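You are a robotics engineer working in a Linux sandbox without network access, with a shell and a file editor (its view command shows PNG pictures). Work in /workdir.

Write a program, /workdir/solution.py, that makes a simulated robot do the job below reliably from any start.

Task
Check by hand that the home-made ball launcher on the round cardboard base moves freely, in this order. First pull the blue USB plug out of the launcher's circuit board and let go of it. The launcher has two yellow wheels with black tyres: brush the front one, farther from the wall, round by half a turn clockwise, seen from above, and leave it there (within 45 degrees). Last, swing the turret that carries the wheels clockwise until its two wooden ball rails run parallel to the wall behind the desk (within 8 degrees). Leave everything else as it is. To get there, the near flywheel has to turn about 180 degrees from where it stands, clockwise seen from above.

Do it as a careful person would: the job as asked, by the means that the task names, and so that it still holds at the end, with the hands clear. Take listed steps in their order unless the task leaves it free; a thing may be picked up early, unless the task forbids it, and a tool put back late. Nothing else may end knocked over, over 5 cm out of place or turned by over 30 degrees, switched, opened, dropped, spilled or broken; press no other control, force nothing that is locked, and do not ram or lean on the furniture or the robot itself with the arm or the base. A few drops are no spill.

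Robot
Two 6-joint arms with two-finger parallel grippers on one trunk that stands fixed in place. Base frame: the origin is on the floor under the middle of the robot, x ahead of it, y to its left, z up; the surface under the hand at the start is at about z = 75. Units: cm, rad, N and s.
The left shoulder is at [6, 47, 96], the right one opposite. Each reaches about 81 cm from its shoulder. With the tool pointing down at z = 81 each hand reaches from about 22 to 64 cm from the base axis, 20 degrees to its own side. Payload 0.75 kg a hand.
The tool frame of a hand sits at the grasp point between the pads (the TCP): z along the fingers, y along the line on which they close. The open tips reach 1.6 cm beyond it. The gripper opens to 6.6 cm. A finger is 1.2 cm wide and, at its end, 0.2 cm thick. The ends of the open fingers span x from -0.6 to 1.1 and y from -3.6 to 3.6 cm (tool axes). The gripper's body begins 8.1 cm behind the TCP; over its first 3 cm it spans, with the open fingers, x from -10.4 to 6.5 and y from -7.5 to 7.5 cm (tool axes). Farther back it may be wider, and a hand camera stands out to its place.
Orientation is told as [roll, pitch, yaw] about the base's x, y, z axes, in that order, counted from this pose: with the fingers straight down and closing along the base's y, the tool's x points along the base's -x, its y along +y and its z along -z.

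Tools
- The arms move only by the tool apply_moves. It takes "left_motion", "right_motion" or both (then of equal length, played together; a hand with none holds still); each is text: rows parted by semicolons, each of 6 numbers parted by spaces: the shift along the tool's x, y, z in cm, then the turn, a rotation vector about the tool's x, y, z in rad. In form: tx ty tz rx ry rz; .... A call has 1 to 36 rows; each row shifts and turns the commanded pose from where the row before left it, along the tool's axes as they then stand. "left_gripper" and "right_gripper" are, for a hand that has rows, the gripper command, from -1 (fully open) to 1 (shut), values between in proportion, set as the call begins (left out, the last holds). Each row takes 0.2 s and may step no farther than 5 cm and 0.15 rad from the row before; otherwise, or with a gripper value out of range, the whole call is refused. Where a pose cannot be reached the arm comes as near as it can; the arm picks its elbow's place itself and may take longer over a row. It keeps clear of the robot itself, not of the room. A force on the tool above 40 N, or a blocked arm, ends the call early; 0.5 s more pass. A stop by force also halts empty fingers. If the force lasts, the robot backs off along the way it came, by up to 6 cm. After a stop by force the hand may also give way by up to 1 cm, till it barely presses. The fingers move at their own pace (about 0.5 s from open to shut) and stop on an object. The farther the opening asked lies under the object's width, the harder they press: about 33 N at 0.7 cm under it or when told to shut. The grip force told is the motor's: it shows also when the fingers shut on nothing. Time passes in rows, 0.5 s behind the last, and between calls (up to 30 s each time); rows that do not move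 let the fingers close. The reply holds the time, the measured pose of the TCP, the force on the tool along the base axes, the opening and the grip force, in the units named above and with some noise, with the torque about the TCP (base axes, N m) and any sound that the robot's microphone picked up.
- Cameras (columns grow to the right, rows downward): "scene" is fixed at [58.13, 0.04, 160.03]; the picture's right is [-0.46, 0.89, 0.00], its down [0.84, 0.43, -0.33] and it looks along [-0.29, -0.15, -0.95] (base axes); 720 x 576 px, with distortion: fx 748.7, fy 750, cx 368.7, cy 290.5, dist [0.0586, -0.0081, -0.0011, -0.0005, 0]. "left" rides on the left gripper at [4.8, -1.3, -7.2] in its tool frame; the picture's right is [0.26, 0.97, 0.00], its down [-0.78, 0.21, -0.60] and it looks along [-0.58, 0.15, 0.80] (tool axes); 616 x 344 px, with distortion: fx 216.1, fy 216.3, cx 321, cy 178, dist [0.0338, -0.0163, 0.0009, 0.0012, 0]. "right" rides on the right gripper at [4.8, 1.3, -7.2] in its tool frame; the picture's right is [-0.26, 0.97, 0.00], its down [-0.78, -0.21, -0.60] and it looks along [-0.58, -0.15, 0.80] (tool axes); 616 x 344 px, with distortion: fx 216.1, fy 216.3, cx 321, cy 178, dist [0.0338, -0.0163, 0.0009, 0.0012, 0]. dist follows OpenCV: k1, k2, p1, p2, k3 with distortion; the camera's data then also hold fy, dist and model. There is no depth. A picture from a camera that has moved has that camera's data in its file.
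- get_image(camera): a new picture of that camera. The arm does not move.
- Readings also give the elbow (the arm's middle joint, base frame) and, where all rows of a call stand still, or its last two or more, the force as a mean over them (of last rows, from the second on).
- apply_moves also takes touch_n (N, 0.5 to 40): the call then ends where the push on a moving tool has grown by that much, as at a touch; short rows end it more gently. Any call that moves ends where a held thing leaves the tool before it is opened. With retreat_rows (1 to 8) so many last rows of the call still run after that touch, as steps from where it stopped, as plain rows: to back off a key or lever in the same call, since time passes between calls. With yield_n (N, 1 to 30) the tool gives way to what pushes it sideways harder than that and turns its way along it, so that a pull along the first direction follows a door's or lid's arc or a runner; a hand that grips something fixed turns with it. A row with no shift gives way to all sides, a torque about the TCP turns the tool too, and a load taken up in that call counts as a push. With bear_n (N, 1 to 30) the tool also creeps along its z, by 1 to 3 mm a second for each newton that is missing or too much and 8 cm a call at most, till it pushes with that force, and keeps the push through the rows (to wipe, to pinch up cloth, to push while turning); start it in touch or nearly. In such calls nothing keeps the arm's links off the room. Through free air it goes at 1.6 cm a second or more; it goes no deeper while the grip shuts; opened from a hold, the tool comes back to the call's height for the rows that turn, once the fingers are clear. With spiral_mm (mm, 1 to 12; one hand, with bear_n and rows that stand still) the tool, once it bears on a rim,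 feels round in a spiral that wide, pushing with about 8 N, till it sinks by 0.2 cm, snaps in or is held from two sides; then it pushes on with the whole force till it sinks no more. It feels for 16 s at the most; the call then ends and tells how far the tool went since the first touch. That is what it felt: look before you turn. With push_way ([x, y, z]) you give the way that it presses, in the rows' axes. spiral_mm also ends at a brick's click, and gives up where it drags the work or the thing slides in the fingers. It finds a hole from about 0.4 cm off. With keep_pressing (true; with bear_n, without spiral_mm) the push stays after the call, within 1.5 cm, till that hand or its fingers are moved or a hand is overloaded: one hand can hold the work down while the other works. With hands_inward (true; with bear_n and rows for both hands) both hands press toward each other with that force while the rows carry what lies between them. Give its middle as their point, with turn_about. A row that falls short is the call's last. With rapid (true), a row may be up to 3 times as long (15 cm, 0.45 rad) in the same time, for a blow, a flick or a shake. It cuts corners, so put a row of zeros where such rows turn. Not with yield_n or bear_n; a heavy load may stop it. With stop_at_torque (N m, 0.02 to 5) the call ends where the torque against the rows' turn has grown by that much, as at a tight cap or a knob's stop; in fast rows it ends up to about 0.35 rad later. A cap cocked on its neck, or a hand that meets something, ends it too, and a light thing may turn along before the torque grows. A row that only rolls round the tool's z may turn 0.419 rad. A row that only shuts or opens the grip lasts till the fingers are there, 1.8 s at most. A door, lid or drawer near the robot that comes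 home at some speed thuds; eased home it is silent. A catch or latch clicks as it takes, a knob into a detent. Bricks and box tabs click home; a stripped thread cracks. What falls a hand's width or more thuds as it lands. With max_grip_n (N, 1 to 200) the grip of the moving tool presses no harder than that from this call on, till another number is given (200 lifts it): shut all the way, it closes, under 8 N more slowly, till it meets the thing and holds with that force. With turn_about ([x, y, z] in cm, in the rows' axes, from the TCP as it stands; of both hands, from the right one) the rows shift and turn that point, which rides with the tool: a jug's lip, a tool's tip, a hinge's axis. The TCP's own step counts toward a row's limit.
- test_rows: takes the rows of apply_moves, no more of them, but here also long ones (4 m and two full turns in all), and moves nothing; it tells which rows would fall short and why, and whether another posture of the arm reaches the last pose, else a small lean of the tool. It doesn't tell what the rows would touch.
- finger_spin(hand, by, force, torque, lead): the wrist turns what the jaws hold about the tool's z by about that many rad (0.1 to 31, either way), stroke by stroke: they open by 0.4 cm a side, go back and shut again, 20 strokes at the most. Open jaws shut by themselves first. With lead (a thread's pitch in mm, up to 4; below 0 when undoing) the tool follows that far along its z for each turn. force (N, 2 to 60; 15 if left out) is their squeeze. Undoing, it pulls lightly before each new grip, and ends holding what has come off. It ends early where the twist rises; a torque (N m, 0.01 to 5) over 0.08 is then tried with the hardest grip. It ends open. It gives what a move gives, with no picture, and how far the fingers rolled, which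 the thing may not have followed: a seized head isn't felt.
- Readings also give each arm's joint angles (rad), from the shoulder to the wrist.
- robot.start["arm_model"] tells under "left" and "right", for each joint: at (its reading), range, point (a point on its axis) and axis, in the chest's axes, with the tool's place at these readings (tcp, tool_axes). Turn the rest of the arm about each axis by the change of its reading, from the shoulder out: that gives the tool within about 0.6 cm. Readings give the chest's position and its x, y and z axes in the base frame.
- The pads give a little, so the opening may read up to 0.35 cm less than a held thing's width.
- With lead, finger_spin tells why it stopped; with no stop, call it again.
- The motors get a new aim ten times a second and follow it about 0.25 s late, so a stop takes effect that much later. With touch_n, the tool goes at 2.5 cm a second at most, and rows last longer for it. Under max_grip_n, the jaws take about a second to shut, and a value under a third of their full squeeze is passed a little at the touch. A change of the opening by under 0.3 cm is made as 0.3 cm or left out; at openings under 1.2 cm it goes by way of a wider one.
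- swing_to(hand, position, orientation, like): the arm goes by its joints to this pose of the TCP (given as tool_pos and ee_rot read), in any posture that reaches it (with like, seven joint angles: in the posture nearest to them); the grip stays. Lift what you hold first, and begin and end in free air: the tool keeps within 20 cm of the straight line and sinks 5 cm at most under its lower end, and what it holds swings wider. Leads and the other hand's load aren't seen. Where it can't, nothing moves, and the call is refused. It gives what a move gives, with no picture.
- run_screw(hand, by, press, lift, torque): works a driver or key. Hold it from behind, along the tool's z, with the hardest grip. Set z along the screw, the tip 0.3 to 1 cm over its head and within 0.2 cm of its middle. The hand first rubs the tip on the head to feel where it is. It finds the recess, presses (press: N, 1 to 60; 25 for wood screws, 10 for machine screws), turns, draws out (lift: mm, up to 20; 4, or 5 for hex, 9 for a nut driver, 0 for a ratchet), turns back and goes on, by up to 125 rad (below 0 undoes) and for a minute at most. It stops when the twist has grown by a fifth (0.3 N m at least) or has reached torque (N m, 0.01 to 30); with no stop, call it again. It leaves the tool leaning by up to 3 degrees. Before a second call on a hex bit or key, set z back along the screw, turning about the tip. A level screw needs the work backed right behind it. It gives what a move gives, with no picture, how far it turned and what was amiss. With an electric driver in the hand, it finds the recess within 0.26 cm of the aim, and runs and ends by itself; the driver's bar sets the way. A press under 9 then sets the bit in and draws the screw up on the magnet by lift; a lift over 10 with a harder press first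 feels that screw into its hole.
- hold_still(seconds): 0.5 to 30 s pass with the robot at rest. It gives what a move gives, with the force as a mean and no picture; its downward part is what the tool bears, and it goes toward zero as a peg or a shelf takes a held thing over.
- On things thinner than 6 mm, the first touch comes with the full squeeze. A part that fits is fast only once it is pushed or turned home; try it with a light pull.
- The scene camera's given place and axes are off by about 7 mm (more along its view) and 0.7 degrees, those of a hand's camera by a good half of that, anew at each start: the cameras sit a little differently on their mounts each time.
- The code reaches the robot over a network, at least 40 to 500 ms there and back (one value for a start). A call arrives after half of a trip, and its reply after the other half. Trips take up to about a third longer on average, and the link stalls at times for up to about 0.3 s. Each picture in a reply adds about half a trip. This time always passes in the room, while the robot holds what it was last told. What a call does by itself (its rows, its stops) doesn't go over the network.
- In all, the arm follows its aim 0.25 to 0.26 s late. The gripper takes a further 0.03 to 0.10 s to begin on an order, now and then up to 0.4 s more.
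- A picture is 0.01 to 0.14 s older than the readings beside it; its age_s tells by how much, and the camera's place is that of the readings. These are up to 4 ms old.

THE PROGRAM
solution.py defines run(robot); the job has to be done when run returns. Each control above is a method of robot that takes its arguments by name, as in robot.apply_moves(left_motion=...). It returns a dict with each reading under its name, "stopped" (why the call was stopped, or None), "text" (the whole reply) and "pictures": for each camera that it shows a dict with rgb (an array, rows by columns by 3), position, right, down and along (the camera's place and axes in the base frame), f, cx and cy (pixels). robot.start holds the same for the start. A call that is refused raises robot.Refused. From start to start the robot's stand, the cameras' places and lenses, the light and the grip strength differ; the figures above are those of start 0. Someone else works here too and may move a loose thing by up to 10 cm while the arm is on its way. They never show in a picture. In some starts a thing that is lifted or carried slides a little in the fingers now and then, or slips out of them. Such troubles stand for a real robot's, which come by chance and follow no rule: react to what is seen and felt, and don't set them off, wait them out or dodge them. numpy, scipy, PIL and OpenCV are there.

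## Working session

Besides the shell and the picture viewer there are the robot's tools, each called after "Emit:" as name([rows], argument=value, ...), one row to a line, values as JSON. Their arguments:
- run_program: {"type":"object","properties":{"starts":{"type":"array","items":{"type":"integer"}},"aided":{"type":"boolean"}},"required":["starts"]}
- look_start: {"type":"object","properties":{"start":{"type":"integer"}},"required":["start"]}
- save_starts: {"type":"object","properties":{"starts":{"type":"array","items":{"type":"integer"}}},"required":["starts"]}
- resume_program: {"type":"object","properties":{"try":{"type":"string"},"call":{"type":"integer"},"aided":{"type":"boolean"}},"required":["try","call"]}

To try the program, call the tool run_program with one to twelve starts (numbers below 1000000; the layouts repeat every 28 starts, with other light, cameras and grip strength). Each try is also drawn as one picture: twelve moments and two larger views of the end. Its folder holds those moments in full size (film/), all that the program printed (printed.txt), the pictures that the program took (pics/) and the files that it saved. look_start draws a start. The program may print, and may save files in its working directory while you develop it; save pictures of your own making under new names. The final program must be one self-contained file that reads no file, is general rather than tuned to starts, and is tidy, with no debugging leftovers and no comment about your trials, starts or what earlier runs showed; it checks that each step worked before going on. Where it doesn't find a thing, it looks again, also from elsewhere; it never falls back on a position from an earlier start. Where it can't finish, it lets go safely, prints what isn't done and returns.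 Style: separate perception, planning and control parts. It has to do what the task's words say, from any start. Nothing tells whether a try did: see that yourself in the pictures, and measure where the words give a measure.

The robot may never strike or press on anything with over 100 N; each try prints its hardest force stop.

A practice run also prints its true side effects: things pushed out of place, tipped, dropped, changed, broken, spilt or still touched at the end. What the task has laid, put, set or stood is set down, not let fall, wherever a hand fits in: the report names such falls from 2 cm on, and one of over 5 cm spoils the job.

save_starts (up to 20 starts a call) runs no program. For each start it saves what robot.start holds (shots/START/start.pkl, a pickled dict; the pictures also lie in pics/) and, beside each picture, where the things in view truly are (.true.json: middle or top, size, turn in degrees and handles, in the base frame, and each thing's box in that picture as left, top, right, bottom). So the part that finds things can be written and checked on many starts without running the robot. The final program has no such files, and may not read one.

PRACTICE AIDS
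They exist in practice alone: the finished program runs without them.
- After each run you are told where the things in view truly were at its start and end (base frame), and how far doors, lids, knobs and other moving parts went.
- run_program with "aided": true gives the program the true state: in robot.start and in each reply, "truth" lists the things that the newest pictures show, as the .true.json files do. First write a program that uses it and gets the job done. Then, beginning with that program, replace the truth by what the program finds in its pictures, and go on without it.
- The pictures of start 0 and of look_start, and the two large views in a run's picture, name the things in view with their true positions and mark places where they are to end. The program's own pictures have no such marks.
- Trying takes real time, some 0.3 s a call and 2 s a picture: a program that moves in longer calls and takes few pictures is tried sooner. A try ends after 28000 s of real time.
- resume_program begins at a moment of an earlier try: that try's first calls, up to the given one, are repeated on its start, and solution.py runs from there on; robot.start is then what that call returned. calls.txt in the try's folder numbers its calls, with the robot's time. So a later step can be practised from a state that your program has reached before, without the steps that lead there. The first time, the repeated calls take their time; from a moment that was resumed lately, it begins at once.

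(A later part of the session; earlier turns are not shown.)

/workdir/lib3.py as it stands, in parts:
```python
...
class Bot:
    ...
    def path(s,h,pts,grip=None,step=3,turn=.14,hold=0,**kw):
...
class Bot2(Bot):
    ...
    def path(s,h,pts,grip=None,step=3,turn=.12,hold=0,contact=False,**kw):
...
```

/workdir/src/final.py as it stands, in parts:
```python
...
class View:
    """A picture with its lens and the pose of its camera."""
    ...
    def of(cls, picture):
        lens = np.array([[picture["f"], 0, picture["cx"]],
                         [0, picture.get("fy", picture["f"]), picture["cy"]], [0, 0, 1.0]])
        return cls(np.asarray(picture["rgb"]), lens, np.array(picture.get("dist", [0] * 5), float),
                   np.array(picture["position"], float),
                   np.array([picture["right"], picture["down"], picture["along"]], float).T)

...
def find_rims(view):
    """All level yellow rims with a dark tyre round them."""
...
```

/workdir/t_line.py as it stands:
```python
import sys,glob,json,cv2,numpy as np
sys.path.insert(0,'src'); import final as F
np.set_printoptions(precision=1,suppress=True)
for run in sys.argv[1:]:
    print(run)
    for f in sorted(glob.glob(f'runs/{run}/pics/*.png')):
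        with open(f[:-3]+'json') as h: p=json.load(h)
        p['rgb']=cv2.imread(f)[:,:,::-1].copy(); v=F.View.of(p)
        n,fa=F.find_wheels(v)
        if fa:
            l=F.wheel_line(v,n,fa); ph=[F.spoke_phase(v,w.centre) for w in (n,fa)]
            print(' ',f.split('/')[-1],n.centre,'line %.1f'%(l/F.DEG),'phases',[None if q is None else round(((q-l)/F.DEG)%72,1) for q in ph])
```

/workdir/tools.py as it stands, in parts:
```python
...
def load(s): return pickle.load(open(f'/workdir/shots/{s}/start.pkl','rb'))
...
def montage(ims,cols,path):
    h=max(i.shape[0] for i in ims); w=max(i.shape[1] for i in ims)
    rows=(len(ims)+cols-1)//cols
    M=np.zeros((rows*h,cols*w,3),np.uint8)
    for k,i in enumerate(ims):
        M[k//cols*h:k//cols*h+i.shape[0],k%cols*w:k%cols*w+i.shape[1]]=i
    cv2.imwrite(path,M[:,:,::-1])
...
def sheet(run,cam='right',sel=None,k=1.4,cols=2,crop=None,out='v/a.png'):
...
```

Emit:
run_program(starts=[60,61,62,63,64,65,66,67,68,69,70,71])

```text
start 60: the program ran to its end; ended at 205 s after 118 calls; force stops 0; side effects: none; picture: runs/055_start60/film.png
truly, at the start (base frame, cm): usb plug middle [50.3, -5.9, 76.7], turned -90.0 degrees; near flywheel middle [53.1, 0.1, 90.0], turned to -0.0 degrees (shut 0.0, open 360.0); launcher turret middle [54.3, 12.1, 97.4], turned to 20.0 degrees (shut 0.0, open 30.0); jumper wire middle [42.3, 7.7, 74.6]; jumper wire middle [42.0, 8.6, 74.1]; jumper wire middle [51.5, -5.7, 83.3]; jumper wire middle [47.9, 6.5, 76.6]; jumper wire middle [47.5, 10.1, 75.9]; jumper wire middle [52.9, -0.2, 81.0]; jumper wire middle [46.8, 12.7, 75.2]; jumper wire middle [52.0, -6.9, 83.2]; jumper wire middle [49.2, -5.0, 77.6]; jumper wire middle [48.6, -1.9, 75.8]; jumper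 wire middle [48.4, -4.9, 76.3]; far flywheel middle [63.0, 3.6, 90.2], turned to -0.0 degrees (shut 0.0, open 360.0); jumper wire middle [50.2, -14.2, 75.5]
truly, at the end (base frame, cm): usb plug middle [47.0, -6.0, 76.2], turned -94.0 degrees; near flywheel middle [52.4, 2.1, 90.0], turned to -167.6 degrees (shut 0.0, open 360.0); launcher turret middle [57.5, 13.1, 97.4], turned to 1.4 degrees (shut 0.0, open 30.0); jumper wire middle [50.6, -4.6, 83.3]; jumper wire middle [51.2, -6.1, 82.8]; jumper wire middle [47.2, 13.6, 75.4]; jumper wire middle [47.5, 10.0, 75.9]; string of hot glue middle [49.2, 21.3, 75.3], turned -90.0 degrees; jumper wire middle [42.1, 7.3, 74.8]; jumper wire middle [41.9, 8.5, 74.0]; jumper wire middle [47.8, 6.5, 76.6]; jumper wire middle [49.0, -5.6, 77.5]; jumper wire middle [50.0, -14.3, 75.5]; jumper wire middle [48.3, -5.0, 76.2]; jumper wire middle [52.8, -0.3, 81.0]; jumper wire middle [54.4, -16.2, 76.2]
truly, parts that move: near flywheel turns from 0 (shut) to 360 (open) degrees: -0 at the start, -167.7 to 1.1 on the way, -167.6 at the end; launcher turret turns from 0 (shut) to 30 (open) degrees: 20 at the start, 1.3 to 20.6 on the way, 1.4 at the end; far flywheel turns from 0 (shut) to 360 (open) degrees: -0 at the start, -0.4 to -0 on the way, -0.3 at the end
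Done: the plug is out, the wheel has turned by 167 degrees and the rails lie 0 degrees off the wall's line.

start 61: the program ran to its end; ended at 219 s after 121 calls; force stops 0; side effects: none; picture: runs/055_start61/film.png
truly, at the start (base frame, cm): usb plug middle [50.3, -0.9, 76.7], turned -90.0 degrees; near flywheel middle [53.1, 5.1, 90.0], turned to -0.0 degrees (shut 0.0, open 360.0); launcher turret middle [54.3, 17.1, 97.4], turned to 20.0 degrees (shut 0.0, open 30.0); jumper wire middle [52.0, -1.9, 83.2]; jumper wire middle [51.5, -0.6, 83.3]; jumper wire middle [50.2, -9.2, 75.5]; hot glue stick middle [56.8, -18.8, 76.3], turned -16.0 degrees; jumper wire middle [54.6, -11.0, 76.2]; hot glue stick middle [57.1, -17.7, 76.3], turned -16.0 degrees; hot glue stick middle [57.4, -16.5, 76.3], turned -16.0 degrees; opened glue stick pack middle [57.5, -15.1, 76.0], turned -106.0 degrees; jumper wire middle [49.2, 0.0, 77.6]; jumper wire middle [48.4, 0.1, 76.3]; jumper wire middle [42.3, 12.7, 74.6]; jumper wire middle [42.0, 13.6, 74.1]; jumper wire middle [47.9, 11.5, 76.6]
truly, at the end (base frame, cm): usb plug middle [47.2, -1.0, 76.2], turned -92.0 degrees; near flywheel middle [52.5, 7.1, 90.0], turned to -169.8 degrees (shut 0.0, open 360.0); launcher turret middle [57.4, 18.2, 97.4], turned to 2.3 degrees (shut 0.0, open 30.0); jumper wire middle [50.7, 0.4, 83.3]; jumper wire middle [51.4, -1.1, 82.8]; jumper wire middle [42.0, 12.4, 75.5]; jumper wire middle [46.8, 17.7, 75.2]; jumper wire middle [47.5, 15.0, 75.9]; string of hot glue middle [49.2, 26.3, 75.3], turned -90.0 degrees; jumper wire middle [49.1, -0.6, 77.5]; jumper wire middle [42.0, 13.5, 74.0]; jumper wire middle [47.8, 11.6, 76.7]; jumper wire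 middle [50.2, -9.3, 75.5]; jumper wire middle [48.4, 0.2, 76.3]; jumper wire middle [52.8, 4.8, 81.0]; jumper wire middle [54.5, -11.1, 76.2]
truly, parts that move: near flywheel turns from 0 (shut) to 360 (open) degrees: -0 at the start, -169.9 to 0.8 on the way, -169.8 at the end; launcher turret turns from 0 (shut) to 30 (open) degrees: 20 at the start, 2.3 to 23.1 on the way, 2.3 at the end; far flywheel turns from 0 (shut) to 360 (open) degrees: -0 at the start, -0.3 to -0 on the way, -0.3 at the end
Done: the plug is out, the wheel has turned by 168 degrees and the rails lie 1 degrees off the wall's line.

start 62: the program ran to its end; ended at 194 s after 116 calls; force stops 0; side effects: none; picture: runs/055_start62/film.png
truly, at the start (base frame, cm): usb plug middle [45.3, -5.9, 76.7], turned -90.0 degrees; near flywheel middle [48.1, 0.1, 90.0], turned to -0.0 degrees (shut 0.0, open 360.0); launcher turret middle [49.3, 12.1, 97.4], turned to 20.0 degrees (shut 0.0, open 30.0); jumper wire middle [42.9, 6.5, 76.6]; jumper wire middle [47.9, -0.2, 81.0]; jumper wire middle [42.5, 10.1, 75.9]; jumper wire middle [46.5, -5.7, 83.3]; jumper wire middle [37.3, 7.7, 74.6]; jumper wire middle [41.8, 12.7, 75.2]; jumper wire middle [37.0, 8.6, 74.1]; far flywheel middle [58.0, 3.6, 90.2], turned to -0.0 degrees (shut 0.0, open 360.0); jumper wire middle [47.0, -6.9, 83.2]; jumper wire middle [43.6, -1.9, 75.8]; jumper wire middle [44.2, -5.0, 77.6]; string of hot glue middle [44.2, 21.3, 75.3], turned -90.0 degrees; jumper wire middle [43.4, -4.9, 76.3]
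truly, at the end (base frame, cm): usb plug middle [42.4, -6.1, 76.3], turned -93.0 degrees; near flywheel middle [47.8, 2.4, 90.0], turned to -171.2 degrees (shut 0.0, open 360.0); launcher turret middle [52.6, 13.4, 97.4], turned to 1.4 degrees (shut 0.0, open 30.0); jumper wire middle [46.0, -4.4, 83.3]; jumper wire middle [46.7, -5.9, 82.8]; jumper wire middle [41.9, 12.7, 75.2]; jumper wire middle [42.6, 10.1, 75.9]; jumper wire middle [37.3, 6.6, 75.3]; string of hot glue middle [44.2, 21.3, 75.3], turned -90.0 degrees; jumper wire middle [37.0, 8.3, 74.1]; jumper wire middle [43.0, 6.5, 76.6]; jumper wire middle [44.5, -5.7, 77.5]; jumper wire middle [45.7, -14.1, 75.5]; jumper wire middle [43.7, -5.0, 76.3]; jumper wire middle [48.1, -0.1, 81.0]; jumper wire middle [43.9, -1.8, 75.8]
truly, parts that move: near flywheel turns from 0 (shut) to 360 (open) degrees: -0 at the start, -171.2 to 0.7 on the way, -171.2 at the end; launcher turret turns from 0 (shut) to 30 (open) degrees: 20 at the start, 1.4 to 20.3 on the way, 1.4 at the end; far flywheel turns from 0 (shut) to 360 (open) degrees: -0 at the start, -1 to -0 on the way, -1 at the end
Done: the plug is out, the wheel has turned by 170 degrees and the rails lie 1 degrees off the wall's line.

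start 63: the program ran to its end; ended at 234 s after 123 calls; force stops 0; side effects: none; picture: runs/055_start63/film.png
truly, at the start (base frame, cm): usb plug middle [50.3, -5.9, 76.7], turned -90.0 degrees; near flywheel middle [53.1, 0.1, 90.0], turned to -0.0 degrees (shut 0.0, open 360.0); launcher turret middle [54.3, 12.1, 97.4], turned to 20.0 degrees (shut 0.0, open 30.0); jumper wire middle [42.3, 7.7, 74.6]; jumper wire middle [47.9, 6.5, 76.6]; jumper wire middle [42.0, 8.6, 74.1]; jumper wire middle [51.5, -5.7, 83.3]; jumper wire middle [47.5, 10.1, 75.9]; jumper wire middle [52.9, -0.2, 81.0]; jumper wire middle [46.8, 12.7, 75.2]; jumper wire middle [52.0, -6.9, 83.2]; far flywheel middle [63.0, 3.6, 90.2], turned to -0.0 degrees (shut 0.0, open 360.0); jumper wire middle [48.6, -1.9, 75.8]; jumper wire middle [49.2, -5.0, 77.6]; jumper wire middle [48.4, -4.9, 76.3]; jumper wire middle [50.2, -14.2, 75.5]
truly, at the end (base frame, cm): usb plug middle [47.2, -5.7, 76.3], turned -88.0 degrees; near flywheel middle [52.6, 2.1, 90.0], turned to -175.5 degrees (shut 0.0, open 360.0); launcher turret middle [57.2, 13.2, 97.4], turned to 3.2 degrees (shut 0.0, open 30.0); jumper wire middle [50.7, -4.6, 83.3]; jumper wire middle [51.4, -6.0, 82.8]; jumper wire middle [42.0, 7.3, 75.5]; jumper wire middle [46.8, 12.7, 75.2]; jumper wire middle [47.5, 10.1, 75.9]; string of hot glue middle [49.2, 21.3, 75.3], turned -90.0 degrees; jumper wire middle [41.9, 8.5, 74.0]; jumper wire middle [47.8, 6.6, 76.7]; jumper wire middle [49.2, -5.6, 77.5]; jumper wire middle [50.2, -14.2, 75.5]; jumper wire middle [48.4, -4.8, 76.3]; jumper wire middle [52.9, -0.2, 81.0]; jumper wire middle [54.6, -16.0, 76.3]
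truly, parts that move: near flywheel turns from 0 (shut) to 360 (open) degrees: -0 at the start, -175.5 to 1.2 on the way, -175.5 at the end; launcher turret turns from 0 (shut) to 30 (open) degrees: 20 at the start, 3.2 to 20.4 on the way, 3.2 at the end; far flywheel turns from 0 (shut) to 360 (open) degrees: -0 at the start, -0 to -0 on the way, -0 at the end
Done: the plug is out, the wheel has turned by 175 degrees and the rails lie 1 degrees off the wall's line.

start 64: the program ran to its end; ended at 215 s after 129 calls; force stops 0; side effects: none; picture: runs/055_start64/film.png
truly, at the start (base frame, cm): usb plug middle [50.3, -0.9, 76.7], turned -90.0 degrees; near flywheel middle [53.1, 5.1, 90.0], turned to -0.0 degrees (shut 0.0, open 360.0); launcher turret middle [54.3, 17.1, 97.4], turned to 20.0 degrees (shut 0.0, open 30.0); jumper wire middle [52.0, -1.9, 83.2]; jumper wire middle [51.5, -0.6, 83.3]; jumper wire middle [42.3, 12.7, 74.6]; jumper wire middle [42.0, 13.6, 74.1]; jumper wire middle [47.9, 11.5, 76.6]; jumper wire middle [47.5, 15.1, 75.9]; jumper wire middle [52.9, 4.8, 81.0]; jumper wire middle [46.8, 17.7, 75.2]; far flywheel middle [63.0, 8.7, 90.2], turned to -0.0 degrees (shut 0.0, open 360.0); jumper wire middle [50.2, -9.2, 75.5]; jumper wire middle [49.2, 0.0, 77.6]; jumper wire middle [48.6, 3.1, 75.8]; jumper wire middle [48.4, 0.1, 76.3]
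truly, at the end (base frame, cm): usb plug middle [46.9, -0.7, 76.3], turned -90.0 degrees; near flywheel middle [52.3, 7.0, 90.0], turned to -172.7 degrees (shut 0.0, open 360.0); launcher turret middle [57.1, 18.1, 97.4], turned to 3.1 degrees (shut 0.0, open 30.0); jumper wire middle [50.4, 0.4, 83.3]; jumper wire middle [51.1, -1.1, 82.8]; jumper wire middle [46.8, 17.8, 75.2]; jumper wire middle [42.0, 12.5, 74.9]; jumper wire middle [47.4, 15.0, 75.9]; string of hot glue middle [49.2, 26.3, 75.3], turned -90.0 degrees; jumper wire middle [41.8, 13.7, 74.0]; jumper wire middle [48.8, -0.5, 77.5]; jumper wire middle [49.6, -9.2, 75.5]; jumper wire middle [47.7, 11.5, 76.6]; jumper wire middle [48.1, 0.1, 76.2]; jumper wire middle [52.6, 4.7, 81.0]; jumper wire middle [54.1, -11.2, 76.2]
truly, parts that move: near flywheel turns from 0 (shut) to 360 (open) degrees: -0 at the start, -172.7 to -0 on the way, -172.7 at the end; launcher turret turns from 0 (shut) to 30 (open) degrees: 20 at the start, 3.1 to 21.7 on the way, 3.1 at the end; far flywheel turns from 0 (shut) to 360 (open) degrees: -0 at the start, -0.5 to -0 on the way, -0.5 at the end
Done: the plug is out, the wheel has turned by 172 degrees and the rails lie 1 degrees off the wall's line.

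start 65: the program ran to its end; ended at 203 s after 118 calls; force stops 0; side effects: none; picture: runs/055_start65/film.png
truly, at the start (base frame, cm): usb plug middle [45.3, -5.9, 76.7], turned -90.0 degrees; near flywheel middle [48.1, 0.1, 90.0], turned to -0.0 degrees (shut 0.0, open 360.0); launcher turret middle [49.3, 12.1, 97.4], turned to 20.0 degrees (shut 0.0, open 30.0); jumper wire middle [42.9, 6.5, 76.6]; jumper wire middle [47.9, -0.2, 81.0]; jumper wire middle [42.5, 10.1, 75.9]; jumper wire middle [46.5, -5.7, 83.3]; jumper wire middle [37.3, 7.7, 74.6]; jumper wire middle [37.0, 8.6, 74.1]; jumper wire middle [41.8, 12.7, 75.2]; far flywheel middle [58.0, 3.6, 90.2], turned to -0.0 degrees (shut 0.0, open 360.0); jumper wire middle [47.0, -6.9, 83.2]; jumper wire middle [43.6, -1.9, 75.8]; jumper wire middle [44.2, -5.0, 77.6]; jumper wire middle [43.4, -4.9, 76.3]; AA battery middle [52.4, 13.8, 76.6], turned -92.0 degrees
truly, at the end (base frame, cm): usb plug middle [42.1, -5.9, 76.3], turned -90.0 degrees; near flywheel middle [47.4, 2.0, 90.0], turned to -178.3 degrees (shut 0.0, open 360.0); launcher turret middle [52.3, 13.1, 97.4], turned to 2.7 degrees (shut 0.0, open 30.0); jumper wire middle [45.5, -4.6, 83.3]; jumper wire middle [46.2, -6.1, 82.8]; jumper wire middle [41.8, 12.6, 75.2]; jumper wire middle [37.0, 7.4, 74.9]; jumper wire middle [42.4, 10.0, 75.9]; string of hot glue middle [44.2, 21.3, 75.3], turned -90.0 degrees; jumper wire middle [36.9, 8.6, 74.0]; jumper wire middle [42.8, 6.5, 76.6]; jumper wire middle [44.0, -5.5, 77.5]; jumper wire middle [44.9, -14.3, 75.5]; jumper wire middle [43.2, -4.9, 76.2]; jumper wire middle [47.7, -0.3, 81.0]; jumper wire middle [49.3, -16.2, 76.2]
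truly, parts that move: near flywheel turns from 0 (shut) to 360 (open) degrees: -0 at the start, -178.7 to 1.4 on the way, -178.3 at the end; launcher turret turns from 0 (shut) to 30 (open) degrees: 20 at the start, 2.7 to 20.4 on the way, 2.7 at the end; far flywheel turns from 0 (shut) to 360 (open) degrees: -0 at the start, -0 to 0.4 on the way, 0.4 at the end
Done: the plug is out, the wheel has turned by 178 degrees and the rails lie 1 degrees off the wall's line.

start 66: the program ran to its end; ended at 210 s after 117 calls; force stops 0; side effects: none; picture: runs/055_start66/film.png
truly, at the start (base frame, cm): usb plug middle [50.3, -5.9, 76.7], turned -90.0 degrees; near flywheel middle [53.1, 0.1, 90.0], turned to -0.0 degrees (shut 0.0, open 360.0); launcher turret middle [54.3, 12.1, 97.4], turned to 20.0 degrees (shut 0.0, open 30.0); jumper wire middle [51.5, -5.7, 83.3]; jumper wire middle [52.0, -6.9, 83.2]; jumper wire middle [42.3, 7.7, 74.6]; jumper wire middle [49.2, -5.0, 77.6]; jumper wire middle [42.0, 8.6, 74.1]; jumper wire middle [47.5, 10.1, 75.9]; jumper wire middle [47.9, 6.5, 76.6]; jumper wire middle [46.8, 12.7, 75.2]; jumper wire middle [48.4, -4.9, 76.3]; jumper wire middle [50.2, -14.2, 75.5]; jumper wire middle [52.9, -0.2, 81.0]; far flywheel middle [63.0, 3.6, 90.2], turned to -0.0 degrees (shut 0.0, open 360.0); jumper wire middle [48.6, -1.9, 75.8]
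truly, at the end (base frame, cm): usb plug middle [47.0, -5.9, 76.2], turned -92.0 degrees; near flywheel middle [52.5, 2.2, 90.0], turned to -171.6 degrees (shut 0.0, open 360.0); launcher turret middle [57.4, 13.2, 97.4], turned to 2.2 degrees (shut 0.0, open 30.0); jumper wire middle [50.6, -4.5, 83.3]; jumper wire middle [51.3, -6.0, 82.8]; jumper wire middle [46.8, 12.7, 75.2]; jumper wire middle [42.1, 7.5, 75.2]; jumper wire middle [47.5, 10.1, 75.9]; string of hot glue middle [49.2, 21.3, 75.3], turned -90.0 degrees; jumper wire middle [41.9, 8.6, 74.0]; jumper wire middle [47.8, 6.5, 76.6]; jumper wire middle [49.1, -5.5, 77.5]; jumper wire middle [50.1, -14.2, 75.5]; jumper wire middle [48.4, -4.8, 76.3]; jumper wire middle [52.8, -0.2, 81.0]; jumper wire middle [54.4, -16.1, 76.2]
truly, parts that move: near flywheel turns from 0 (shut) to 360 (open) degrees: -0 at the start, -171.6 to -0 on the way, -171.6 at the end; launcher turret turns from 0 (shut) to 30 (open) degrees: 20 at the start, 2.2 to 20.5 on the way, 2.2 at the end; far flywheel turns from 0 (shut) to 360 (open) degrees: -0 at the start, -0 to -0 on the way, 0 at the end
Done: the plug is out, the wheel has turned by 171 degrees and the rails lie 1 degrees off the wall's line.

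start 67: the program ran to its end; ended at 233 s after 128 calls; force stops 0; side effects: none; picture: runs/055_start67/film.png
truly, at the start (base frame, cm): usb plug middle [50.3, -0.9, 76.7], turned -90.0 degrees; near flywheel middle [53.1, 5.1, 90.0], turned to -0.0 degrees (shut 0.0, open 360.0); launcher turret middle [54.3, 17.1, 97.4], turned to 20.0 degrees (shut 0.0, open 30.0); jumper wire middle [51.5, -0.6, 83.3]; jumper wire middle [52.0, -1.9, 83.2]; jumper wire middle [42.3, 12.7, 74.6]; jumper wire middle [42.0, 13.6, 74.1]; jumper wire middle [49.2, 0.0, 77.6]; jumper wire middle [47.9, 11.5, 76.6]; jumper wire middle [48.4, 0.1, 76.3]; jumper wire middle [50.2, -9.2, 75.5]; jumper wire middle [47.5, 15.1, 75.9]; jumper wire middle [52.9, 4.8, 81.0]; jumper wire middle [46.8, 17.7, 75.2]; jumper wire middle [48.6, 3.1, 75.8]; jumper wire middle [54.6, -11.0, 76.2]
truly, at the end (base frame, cm): usb plug middle [47.1, -0.8, 76.2], turned -92.0 degrees; near flywheel middle [52.6, 7.3, 90.0], turned to -170.3 degrees (shut 0.0, open 360.0); launcher turret middle [57.5, 18.3, 97.4], turned to 2.0 degrees (shut 0.0, open 30.0); jumper wire middle [50.7, 0.6, 83.3]; jumper wire middle [51.4, -0.9, 82.8]; jumper wire middle [46.9, 18.0, 75.3]; jumper wire middle [47.5, 15.1, 75.9]; string of hot glue middle [49.2, 26.3, 75.3], turned -90.0 degrees; jumper wire middle [42.2, 13.0, 74.6]; jumper wire middle [42.0, 13.7, 74.0]; jumper wire middle [50.1, -9.1, 75.8]; jumper wire middle [49.2, -0.3, 77.5]; jumper wire middle [47.9, 11.4, 76.6]; jumper wire middle [48.5, 0.2, 76.3]; jumper wire middle [52.9, 4.9, 81.0]; jumper wire middle [54.6, -11.0, 76.3]
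truly, parts that move: near flywheel turns from 0 (shut) to 360 (open) degrees: -0 at the start, -170.3 to -0 on the way, -170.3 at the end; launcher turret turns from 0 (shut) to 30 (open) degrees: 20 at the start, 1.5 to 22.7 on the way, 2 at the end; far flywheel turns from 0 (shut) to 360 (open) degrees: -0 at the start, -0.8 to -0 on the way, -0.8 at the end
Done: the plug is out, the wheel has turned by 170 degrees and the rails lie 1 degrees off the wall's line.

start 68: the program ran to its end; ended at 238 s after 119 calls; force stops 0; side effects: none; picture: runs/055_start68/film.png
truly, at the start (base frame, cm): usb plug middle [50.3, -5.9, 76.7], turned -90.0 degrees; near flywheel middle [53.1, 0.1, 90.0], turned to -0.0 degrees (shut 0.0, open 360.0); launcher turret middle [54.3, 12.1, 97.4], turned to 20.0 degrees (shut 0.0, open 30.0); jumper wire middle [42.3, 7.7, 74.6]; jumper wire middle [51.5, -5.7, 83.3]; jumper wire middle [42.0, 8.6, 74.1]; jumper wire middle [47.9, 6.5, 76.6]; jumper wire middle [52.0, -6.9, 83.2]; jumper wire middle [52.9, -0.2, 81.0]; jumper wire middle [47.5, 10.1, 75.9]; jumper wire middle [46.8, 12.7, 75.2]; jumper wire middle [49.2, -5.0, 77.6]; jumper wire middle [48.6, -1.9, 75.8]; jumper wire middle [48.4, -4.9, 76.3]; far flywheel middle [63.0, 3.6, 90.2], turned to -0.0 degrees (shut 0.0, open 360.0); jumper wire middle [50.2, -14.2, 75.5]
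truly, at the end (base frame, cm): usb plug middle [47.2, -5.6, 76.3], turned -90.0 degrees; near flywheel middle [52.5, 2.2, 90.0], turned to -170.8 degrees (shut 0.0, open 360.0); launcher turret middle [57.3, 13.2, 97.4], turned to 2.3 degrees (shut 0.0, open 30.0); jumper wire middle [50.6, -4.5, 83.3]; jumper wire middle [51.3, -6.0, 82.8]; jumper wire middle [47.0, 13.4, 75.3]; jumper wire middle [47.5, 10.1, 75.9]; string of hot glue middle [49.2, 21.3, 75.3], turned -90.0 degrees; jumper wire middle [42.1, 7.7, 74.7]; jumper wire middle [41.9, 8.7, 74.0]; jumper wire middle [49.0, -5.5, 77.5]; jumper wire middle [47.8, 6.6, 76.6]; jumper wire middle [50.0, -14.2, 75.5]; jumper wire middle [48.3, -4.9, 76.2]; jumper wire middle [52.8, -0.2, 81.0]; jumper wire middle [54.4, -16.1, 76.2]
truly, parts that move: near flywheel turns from 0 (shut) to 360 (open) degrees: -0 at the start, -170.8 to 3 on the way, -170.8 at the end; launcher turret turns from 0 (shut) to 30 (open) degrees: 20 at the start, 2.3 to 20.5 on the way, 2.3 at the end; far flywheel turns from 0 (shut) to 360 (open) degrees: -0 at the start, -0.1 to -0 on the way, -0.1 at the end
Done: the plug is out, the wheel has turned by 171 degrees and the rails lie 1 degrees off the wall's line.

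start 69: the program ran to its end; ended at 237 s after 135 calls; force stops 0; side effects: none; picture: runs/055_start69/film.png
truly, at the start (base frame, cm): usb plug middle [50.3, -0.9, 76.7], turned -90.0 degrees; near flywheel middle [53.1, 5.1, 90.0], turned to -0.0 degrees (shut 0.0, open 360.0); launcher turret middle [54.3, 17.1, 97.4], turned to 20.0 degrees (shut 0.0, open 30.0); jumper wire middle [42.3, 12.7, 74.6]; jumper wire middle [51.5, -0.6, 83.3]; jumper wire middle [52.0, -1.9, 83.2]; jumper wire middle [42.0, 13.6, 74.1]; jumper wire middle [47.9, 11.5, 76.6]; jumper wire middle [52.9, 4.8, 81.0]; jumper wire middle [47.5, 15.1, 75.9]; jumper wire middle [46.8, 17.7, 75.2]; jumper wire middle [49.2, 0.0, 77.6]; jumper wire middle [48.6, 3.1, 75.8]; jumper wire middle [50.2, -9.2, 75.5]; jumper wire middle [48.4, 0.1, 76.3]; far flywheel middle [63.0, 8.7, 90.2], turned to -0.0 degrees (shut 0.0, open 360.0)
truly, at the end (base frame, cm): usb plug middle [47.2, -1.0, 76.2], turned -96.0 degrees; near flywheel middle [52.6, 7.3, 90.0], turned to -170.9 degrees (shut 0.0, open 360.0); launcher turret middle [57.6, 18.3, 97.4], turned to 0.9 degrees (shut 0.0, open 30.0); jumper wire middle [50.8, 0.6, 83.3]; jumper wire middle [51.4, -1.0, 82.8]; jumper wire middle [46.8, 17.7, 75.2]; jumper wire middle [42.2, 12.5, 74.8]; jumper wire middle [47.5, 15.0, 75.9]; jumper wire middle [42.1, 13.7, 74.0]; string of hot glue middle [49.2, 26.3, 75.3], turned -90.0 degrees; jumper wire middle [49.2, -0.3, 77.5]; jumper wire middle [47.9, 11.6, 76.6]; jumper wire middle [50.3, -9.2, 75.5]; jumper wire middle [48.5, 0.2, 76.3]; jumper wire middle [52.9, 4.8, 81.0]; jumper wire middle [54.6, -11.1, 76.2]
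truly, parts that move: near flywheel turns from 0 (shut) to 360 (open) degrees: -0 at the start, -171.3 to 0.2 on the way, -170.9 at the end; launcher turret turns from 0 (shut) to 30 (open) degrees: 20 at the start, 0.9 to 20.6 on the way, 0.9 at the end; far flywheel turns from 0 (shut) to 360 (open) degrees: -0 at the start, -0.2 to 0.2 on the way, 0.2 at the end
Done: the plug is out, the wheel has turned by 170 degrees and the rails lie 1 degrees off the wall's line.

start 70: the program ran to its end; ended at 229 s after 124 calls; force stops 0; side effects: none; picture: runs/055_start70/film.png
truly, at the start (base frame, cm): usb plug middle [50.3, -5.9, 76.7], turned -90.0 degrees; near flywheel middle [53.1, 0.1, 90.0], turned to -0.0 degrees (shut 0.0, open 360.0); launcher turret middle [54.3, 12.1, 97.4], turned to 20.0 degrees (shut 0.0, open 30.0); jumper wire middle [42.3, 7.7, 74.6]; jumper wire middle [42.0, 8.6, 74.1]; jumper wire middle [47.9, 6.5, 76.6]; jumper wire middle [47.5, 10.1, 75.9]; jumper wire middle [46.8, 12.7, 75.2]; jumper wire middle [51.5, -5.7, 83.3]; jumper wire middle [52.9, -0.2, 81.0]; jumper wire middle [52.0, -6.9, 83.2]; jumper wire middle [48.6, -1.9, 75.8]; far flywheel middle [63.0, 3.6, 90.2], turned to -0.0 degrees (shut 0.0, open 360.0); jumper wire middle [49.2, -5.0, 77.6]; string of hot glue middle [49.2, 21.3, 75.3], turned -90.0 degrees; jumper wire middle [48.4, -4.9, 76.3]
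truly, at the end (base frame, cm): usb plug middle [47.4, -6.2, 76.3], turned -88.0 degrees; near flywheel middle [52.4, 2.2, 90.0], turned to -170.1 degrees (shut 0.0, open 360.0); launcher turret middle [57.5, 13.1, 97.4], turned to 1.5 degrees (shut 0.0, open 30.0); jumper wire middle [50.5, -4.5, 83.3]; jumper wire middle [51.2, -6.1, 82.8]; jumper wire middle [42.3, 8.6, 75.7]; jumper wire middle [46.8, 12.6, 75.2]; jumper wire middle [47.4, 10.0, 75.9]; jumper wire middle [41.9, 8.6, 74.1]; jumper wire middle [47.7, 7.2, 76.9]; string of hot glue middle [49.2, 21.3, 75.3], turned -90.0 degrees; jumper wire middle [49.0, -5.6, 77.5]; jumper wire middle [50.0, -14.3, 75.5]; jumper wire middle [48.3, -4.9, 76.3]; jumper wire middle [52.7, -0.3, 81.0]; jumper wire middle [54.3, -16.2, 76.2]
truly, parts that move: near flywheel turns from 0 (shut) to 360 (open) degrees: -0 at the start, -170.1 to 2.2 on the way, -170.1 at the end; launcher turret turns from 0 (shut) to 30 (open) degrees: 20 at the start, 1.5 to 20.2 on the way, 1.5 at the end; far flywheel turns from 0 (shut) to 360 (open) degrees: -0 at the start, -0 to -0 on the way, -0 at the end
Done: the plug is out, the wheel has turned by 170 degrees and the rails lie 1 degrees off the wall's line.

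start 71: the program ran to its end; ended at 223 s after 134 calls; force stops 0; side effects: none; picture: runs/055_start71/film.png
truly, at the start (base frame, cm): usb plug middle [50.3, -0.9, 76.7], turned -90.0 degrees; near flywheel middle [53.1, 5.1, 90.0], turned to -0.0 degrees (shut 0.0, open 360.0); launcher turret middle [54.3, 17.1, 97.4], turned to 20.0 degrees (shut 0.0, open 30.0); jumper wire middle [51.5, -0.6, 83.3]; jumper wire middle [52.0, -1.9, 83.2]; jumper wire middle [42.3, 12.7, 74.6]; jumper wire middle [42.0, 13.6, 74.1]; jumper wire middle [47.9, 11.5, 76.6]; jumper wire middle [47.5, 15.1, 75.9]; jumper wire middle [52.9, 4.8, 81.0]; jumper wire middle [46.8, 17.7, 75.2]; far flywheel middle [63.0, 8.7, 90.2], turned to -0.0 degrees (shut 0.0, open 360.0); jumper wire middle [49.2, 0.0, 77.6]; jumper wire middle [48.4, 0.1, 76.3]; jumper wire middle [50.2, -9.2, 75.5]; jumper wire middle [48.6, 3.1, 75.8]
truly, at the end (base frame, cm): usb plug middle [46.7, -0.8, 76.2], turned -92.0 degrees; near flywheel middle [52.2, 7.1, 90.0], turned to -162.5 degrees (shut 0.0, open 360.0); launcher turret middle [57.1, 18.2, 97.4], turned to 3.2 degrees (shut 0.0, open 30.0); jumper wire middle [50.3, 0.6, 83.3]; jumper wire middle [50.9, -1.0, 82.8]; jumper wire middle [48.7, -0.2, 77.5]; jumper wire middle [46.9, 18.4, 75.3]; jumper wire middle [49.5, -9.0, 75.5]; string of hot glue middle [49.2, 26.3, 75.3], turned -90.0 degrees; jumper wire middle [47.3, 15.3, 75.9]; jumper wire middle [42.0, 13.0, 74.8]; jumper wire middle [47.9, 0.4, 76.2]; jumper wire middle [41.8, 13.9, 74.0]; jumper wire middle [47.6, 11.7, 76.6]; jumper wire middle [52.5, 4.9, 81.0]; jumper wire middle [53.9, -11.0, 76.2]
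truly, parts that move: near flywheel turns from 0 (shut) to 360 (open) degrees: -0 at the start, -162.5 to 13.6 on the way, -162.5 at the end; launcher turret turns from 0 (shut) to 30 (open) degrees: 20 at the start, 3 to 20 on the way, 3.2 at the end; far flywheel turns from 0 (shut) to 360 (open) degrees: -0 at the start, -0 to 13.6 on the way, 13.5 at the end
Could not pull the USB plug: the launcher has been moved.
Done: the plug is out, the wheel has turned by 174 degrees and the rails lie 1 degrees off the wall's line.
```

```bash
cd /workdir && ls runs/055_start71/pics | grep png | tr '\n' ' '; sed -n 1,40p runs/055_start71/calls.txt | tr '\n' ';'; python t_line.py runs/055_start71 2>/dev/null | head -30
```

```text
000_left.png 000_right.png 000_scene.png 007_scene.png 008_scene.png 010_left.png 013_left.png 015_left.png 017_left.png 020_scene.png 022_right.png 025_right.png 027_right.png 029_right.png 032_scene.png 035_scene.png 036_scene.png 038_left.png 040_left.png 043_left.png 045_left.png 048_scene.png 050_right.png 052_right.png 055_right.png 057_right.png 060_scene.png 063_right.png 066_right.png 070_scene.png 078_right.png 082_right.png 095_right.png 098_right.png 104_right.png 108_left.png 119_left.png 128_left.png 137_left.png 147_left.png 156_left.png 159_right.png 1 7.9 s apply_moves;2 10.3 s apply_moves;3 18.3 s apply_moves;4 20.9 s apply_moves;5 21.1 s get_image;6 21.3 s get_image;7 24.3 s apply_moves;8 24.5 s get_image;9 26.8 s apply_moves;10 27.0 s get_image;11 28.9 s apply_moves;12 29.1 s get_image;13 31.4 s apply_moves;14 31.5 s get_image;15 35.3 s apply_moves;16 35.4 s get_image;17 38.8 s apply_moves;18 39.0 s get_image;19 41.5 s apply_moves;20 41.7 s get_image;21 43.8 s apply_moves;22 44.0 s get_image;23 46.4 s apply_moves;24 46.5 s get_image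;25 49.2 s apply_moves;26 49.4 s get_image;27 50.6 s apply_moves;28 52.8 s apply_moves;29 53.0 s get_image;30 53.2 s get_image;31 55.4 s apply_moves;32 55.6 s get_image;33 58.0 s apply_moves;34 58.2 s get_image;35 60.3 s apply_moves;36 60.4 s get_image;37 62.8 s apply_moves;38 63.0 s get_image;39 67.0 s apply_moves;40 67.1 s get_image;runs/055_start71
```

View /workdir/runs/055_start71/film.png

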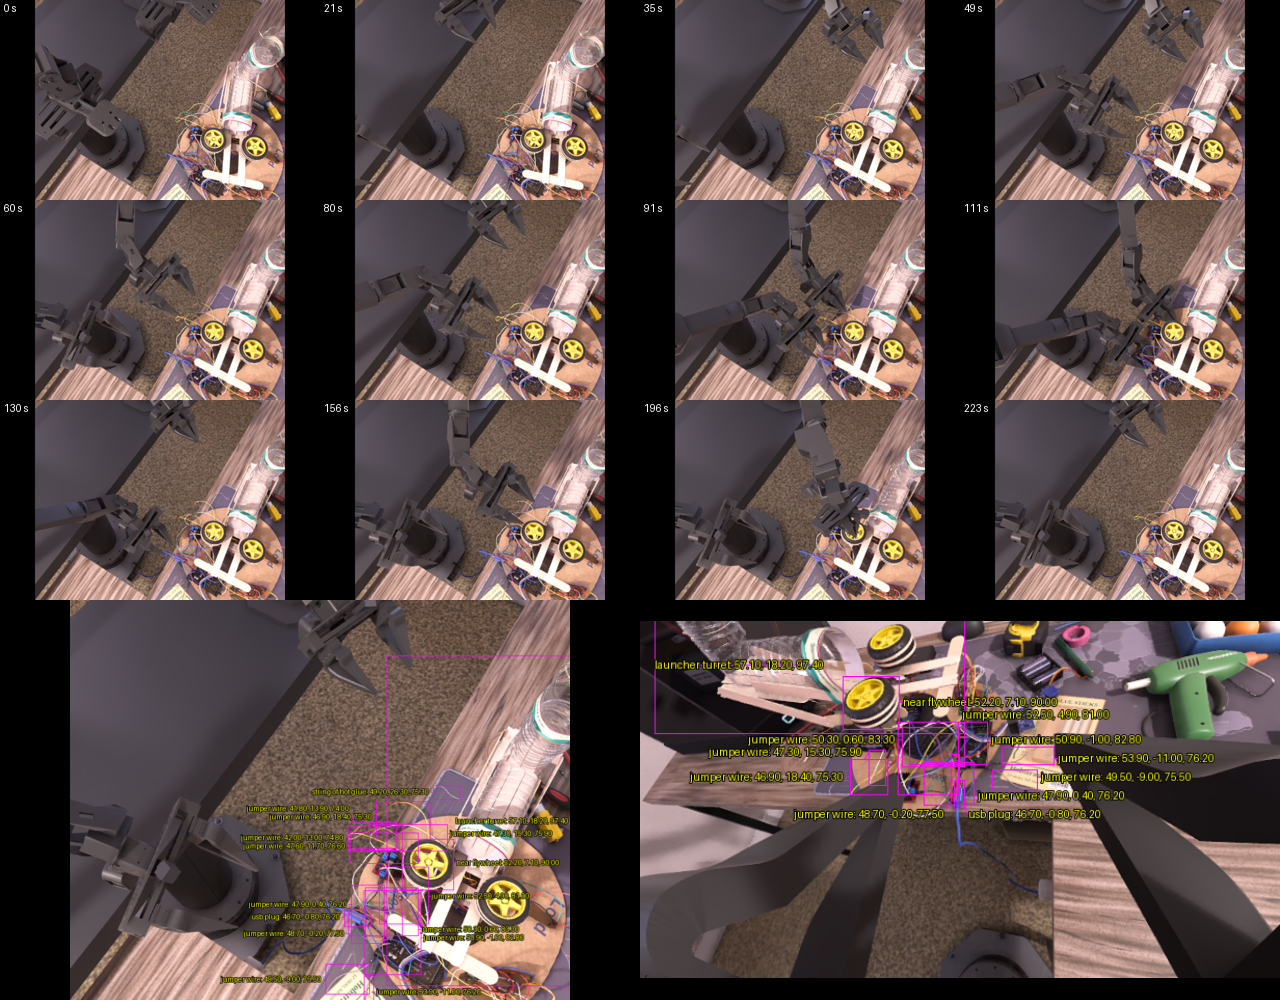

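```bash
cd /workdir && python - <<'E'
from tools import *
sheet('055_start71','left',sel=[1,2,3,4],k=1.1,cols=2)
for n in ('010','013','015','017'):
    j=json.load(open(f'runs/055_start71/pics/{n}_left.json')); print(n,{k:np.round(v,2).tolist() for k,v in j.items() if k in('position','along')})
E
cat t_line.py; cat > solution.py <<'E'
import numpy as np
def run(robot):
    s=robot.start
    print(s['left_tool_pos'],s['left_ee_rot'],s['left_ft_force'],s['left_joint angles'],s['left_elbow'])
    r=robot.get_image(camera='scene')
    print([(t['name'],t.get('now')) for t in r['truth'] if 'now' in t])
E
```

```text
010 {'position': [47.07, 20.31, 104.03], 'along': [0.54, -0.25, -0.8]}
013 {'position': [53.39, 15.22, 113.09], 'along': [0.26, -0.22, -0.94]}
015 {'position': [49.32, 12.05, 105.47], 'along': [0.4, -0.19, -0.9]}
017 {'position': [54.42, 11.67, 106.29], 'along': [0.42, -0.11, -0.9]}
import sys,glob,json,cv2,numpy as np
sys.path.insert(0,'src'); import final as F
np.set_printoptions(precision=1,suppress=True)
for run in sys.argv[1:]:
    print(run)
    for f in sorted(glob.glob(f'runs/{run}/pics/*.png')):
        with open(f[:-3]+'json') as h: p=json.load(h)
        p['rgb']=cv2.imread(f)[:,:,::-1].copy(); v=F.View.of(p)
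        n,fa=F.find_wheels(v)
        if fa:
            l=F.wheel_line(v,n,fa); ph=[F.spoke_phase(v,w.centre) for w in (n,fa)]
            print(' ',f.split('/')[-1],n.centre,'line %.1f'%(l/F.DEG),'phases',[None if q is None else round(((q-l)/F.DEG)%72,1) for q in ph])
```

View /workdir/v/a.png

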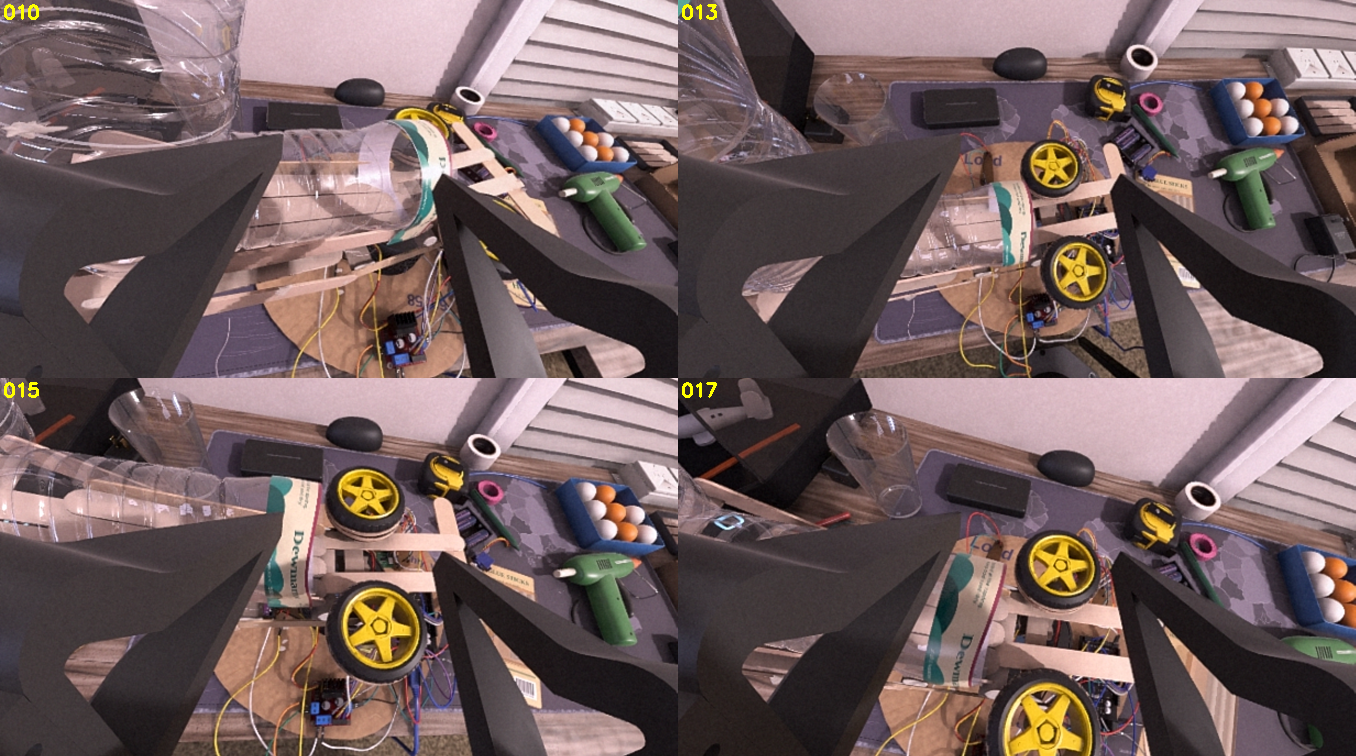

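```bash
cd /workdir && cat > t_scene.py <<'E'
import sys,glob,json,cv2,numpy as np,warnings,collections
warnings.simplefilter('ignore')
sys.path.insert(0,'src'); import final as F
np.set_printoptions(precision=1,suppress=True)
def view(f):
    with open(f[:-3]+'json') as h: p=json.load(h)
    p['rgb']=cv2.imread(f)[:,:,::-1].copy(); return F.View.of(p)
if __name__=='__main__':
    C=collections.Counter()
    for d in sorted(sum([glob.glob(f'runs/{r}_*') for r in sys.argv[1:]],[])):
        fs=sorted(glob.glob(d+'/pics/*scene.png'))[1:6]
        n=[len(F.find_rims(view(f))) for f in fs]; C[tuple(n)]+=1
        if n[:2]!=[2,2]: print(d,n,[[r.centre for r in F.find_rims(view(f))] for f in fs[:2]])
    print(C)
E
python t_scene.py 025 026 029 030 037 038 054 055; python - <<'E'
from tools import *
ims=[]
for n in ('007','008','032'):
    i=cv2.imread(f'runs/055_start71/pics/{n}_scene.png')[:,:,::-1][330:480,450:700]; ims.append(cv2.resize(i,None,fx=2.4,fy=2.4,interpolation=cv2.INTER_CUBIC))
montage(ims,2,'v/a.png')
E
```

```text
runs/026_start17 [1, 1, 1, 1, 1] [[array([53.7,  5.8, 90.3])], [array([53.7,  5.8, 90.3])]]
runs/026_start9 [1, 1, 1, 1, 1] [[array([47.8, -0. , 90.8])], [array([47.8, -0. , 90.8])]]
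runs/029_start1111 [1, 1, 1, 1, 1] [[array([52.6,  4.7, 89.9])], [array([52.6,  4.7, 89.9])]]
runs/029_start303 [1, 1, 1, 1, 1] [[array([52.2,  4.5, 90.9])], [array([52.2,  4.5, 90.9])]]
runs/029_start404 [0, 0, 0, 0, 0] [[], []]
runs/029_start505 [1, 1, 1, 1, 1] [[array([51.9, -0.2, 91.8])], [array([51.9, -0.2, 91.8])]]
runs/030_start29 [1, 1, 1, 1, 1] [[array([53.1,  0.1, 92. ])], [array([53.1,  0.1, 92. ])]]
runs/030_start31 [1, 1, 1, 1, 1] [[array([48.7,  0.2, 92. ])], [array([48.7,  0.2, 92. ])]]
runs/030_start32 [1, 1, 1, 1, 1] [[array([53. ,  0. , 91.1])], [array([53. , -0. , 91.1])]]
runs/030_start370037 [3, 3, 3, 3, 2] [[array([53.1,  5.1, 89.1]), array([63. ,  8.7, 89.3]), array([67.2, 30.2, 72.2])], [array([53.1,  5.1, 89.2]), array([63. ,  8.6, 89.4]), array([67.3, 30.3, 72. ])]]
runs/038_start43 [2, 3, 3, 2, 3] [[array([53.5,  5.2, 90.3]), array([63.4,  8.9, 90.6])], [array([53.5,  5.2, 90.3]), array([63.4,  8.9, 90.5]), array([75.6, -6. , 86.8])]]
runs/038_start48 [1, 1, 1, 1, 1] [[array([54.2,  3.8, 90.5])], [array([54.2,  3.8, 90.6])]]
runs/055_start65 [1, 1, 1, 1, 1] [[array([48.8, -0.2, 90.5])], [array([48.8, -0.2, 90.5])]]
runs/055_start66 [3, 3, 3, 3, 3] [[array([52.4, -0.1, 91.4]), array([62.2,  3.4, 91.9]), array([ 73.5, -12.2,  87.5])], [array([52.4, -0.1, 91.4]), array([62.2,  3.4, 91.8]), array([ 73.4, -12.2,  87.6])]]
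runs/055_start71 [1, 1, 2, 2, 1] [[array([63.1,  9.3, 90.4])], [array([63.1,  9.2, 90.5])]]
Counter({(2, 2, 2, 2, 2): 64, (1, 1, 1, 1, 1): 10, (0, 0, 0, 0, 0): 1, (3, 3, 3, 3, 2): 1, (2, 3, 3, 2, 3): 1, (3, 3, 3, 3, 3): 1, (1, 1, 2, 2, 1): 1})
```

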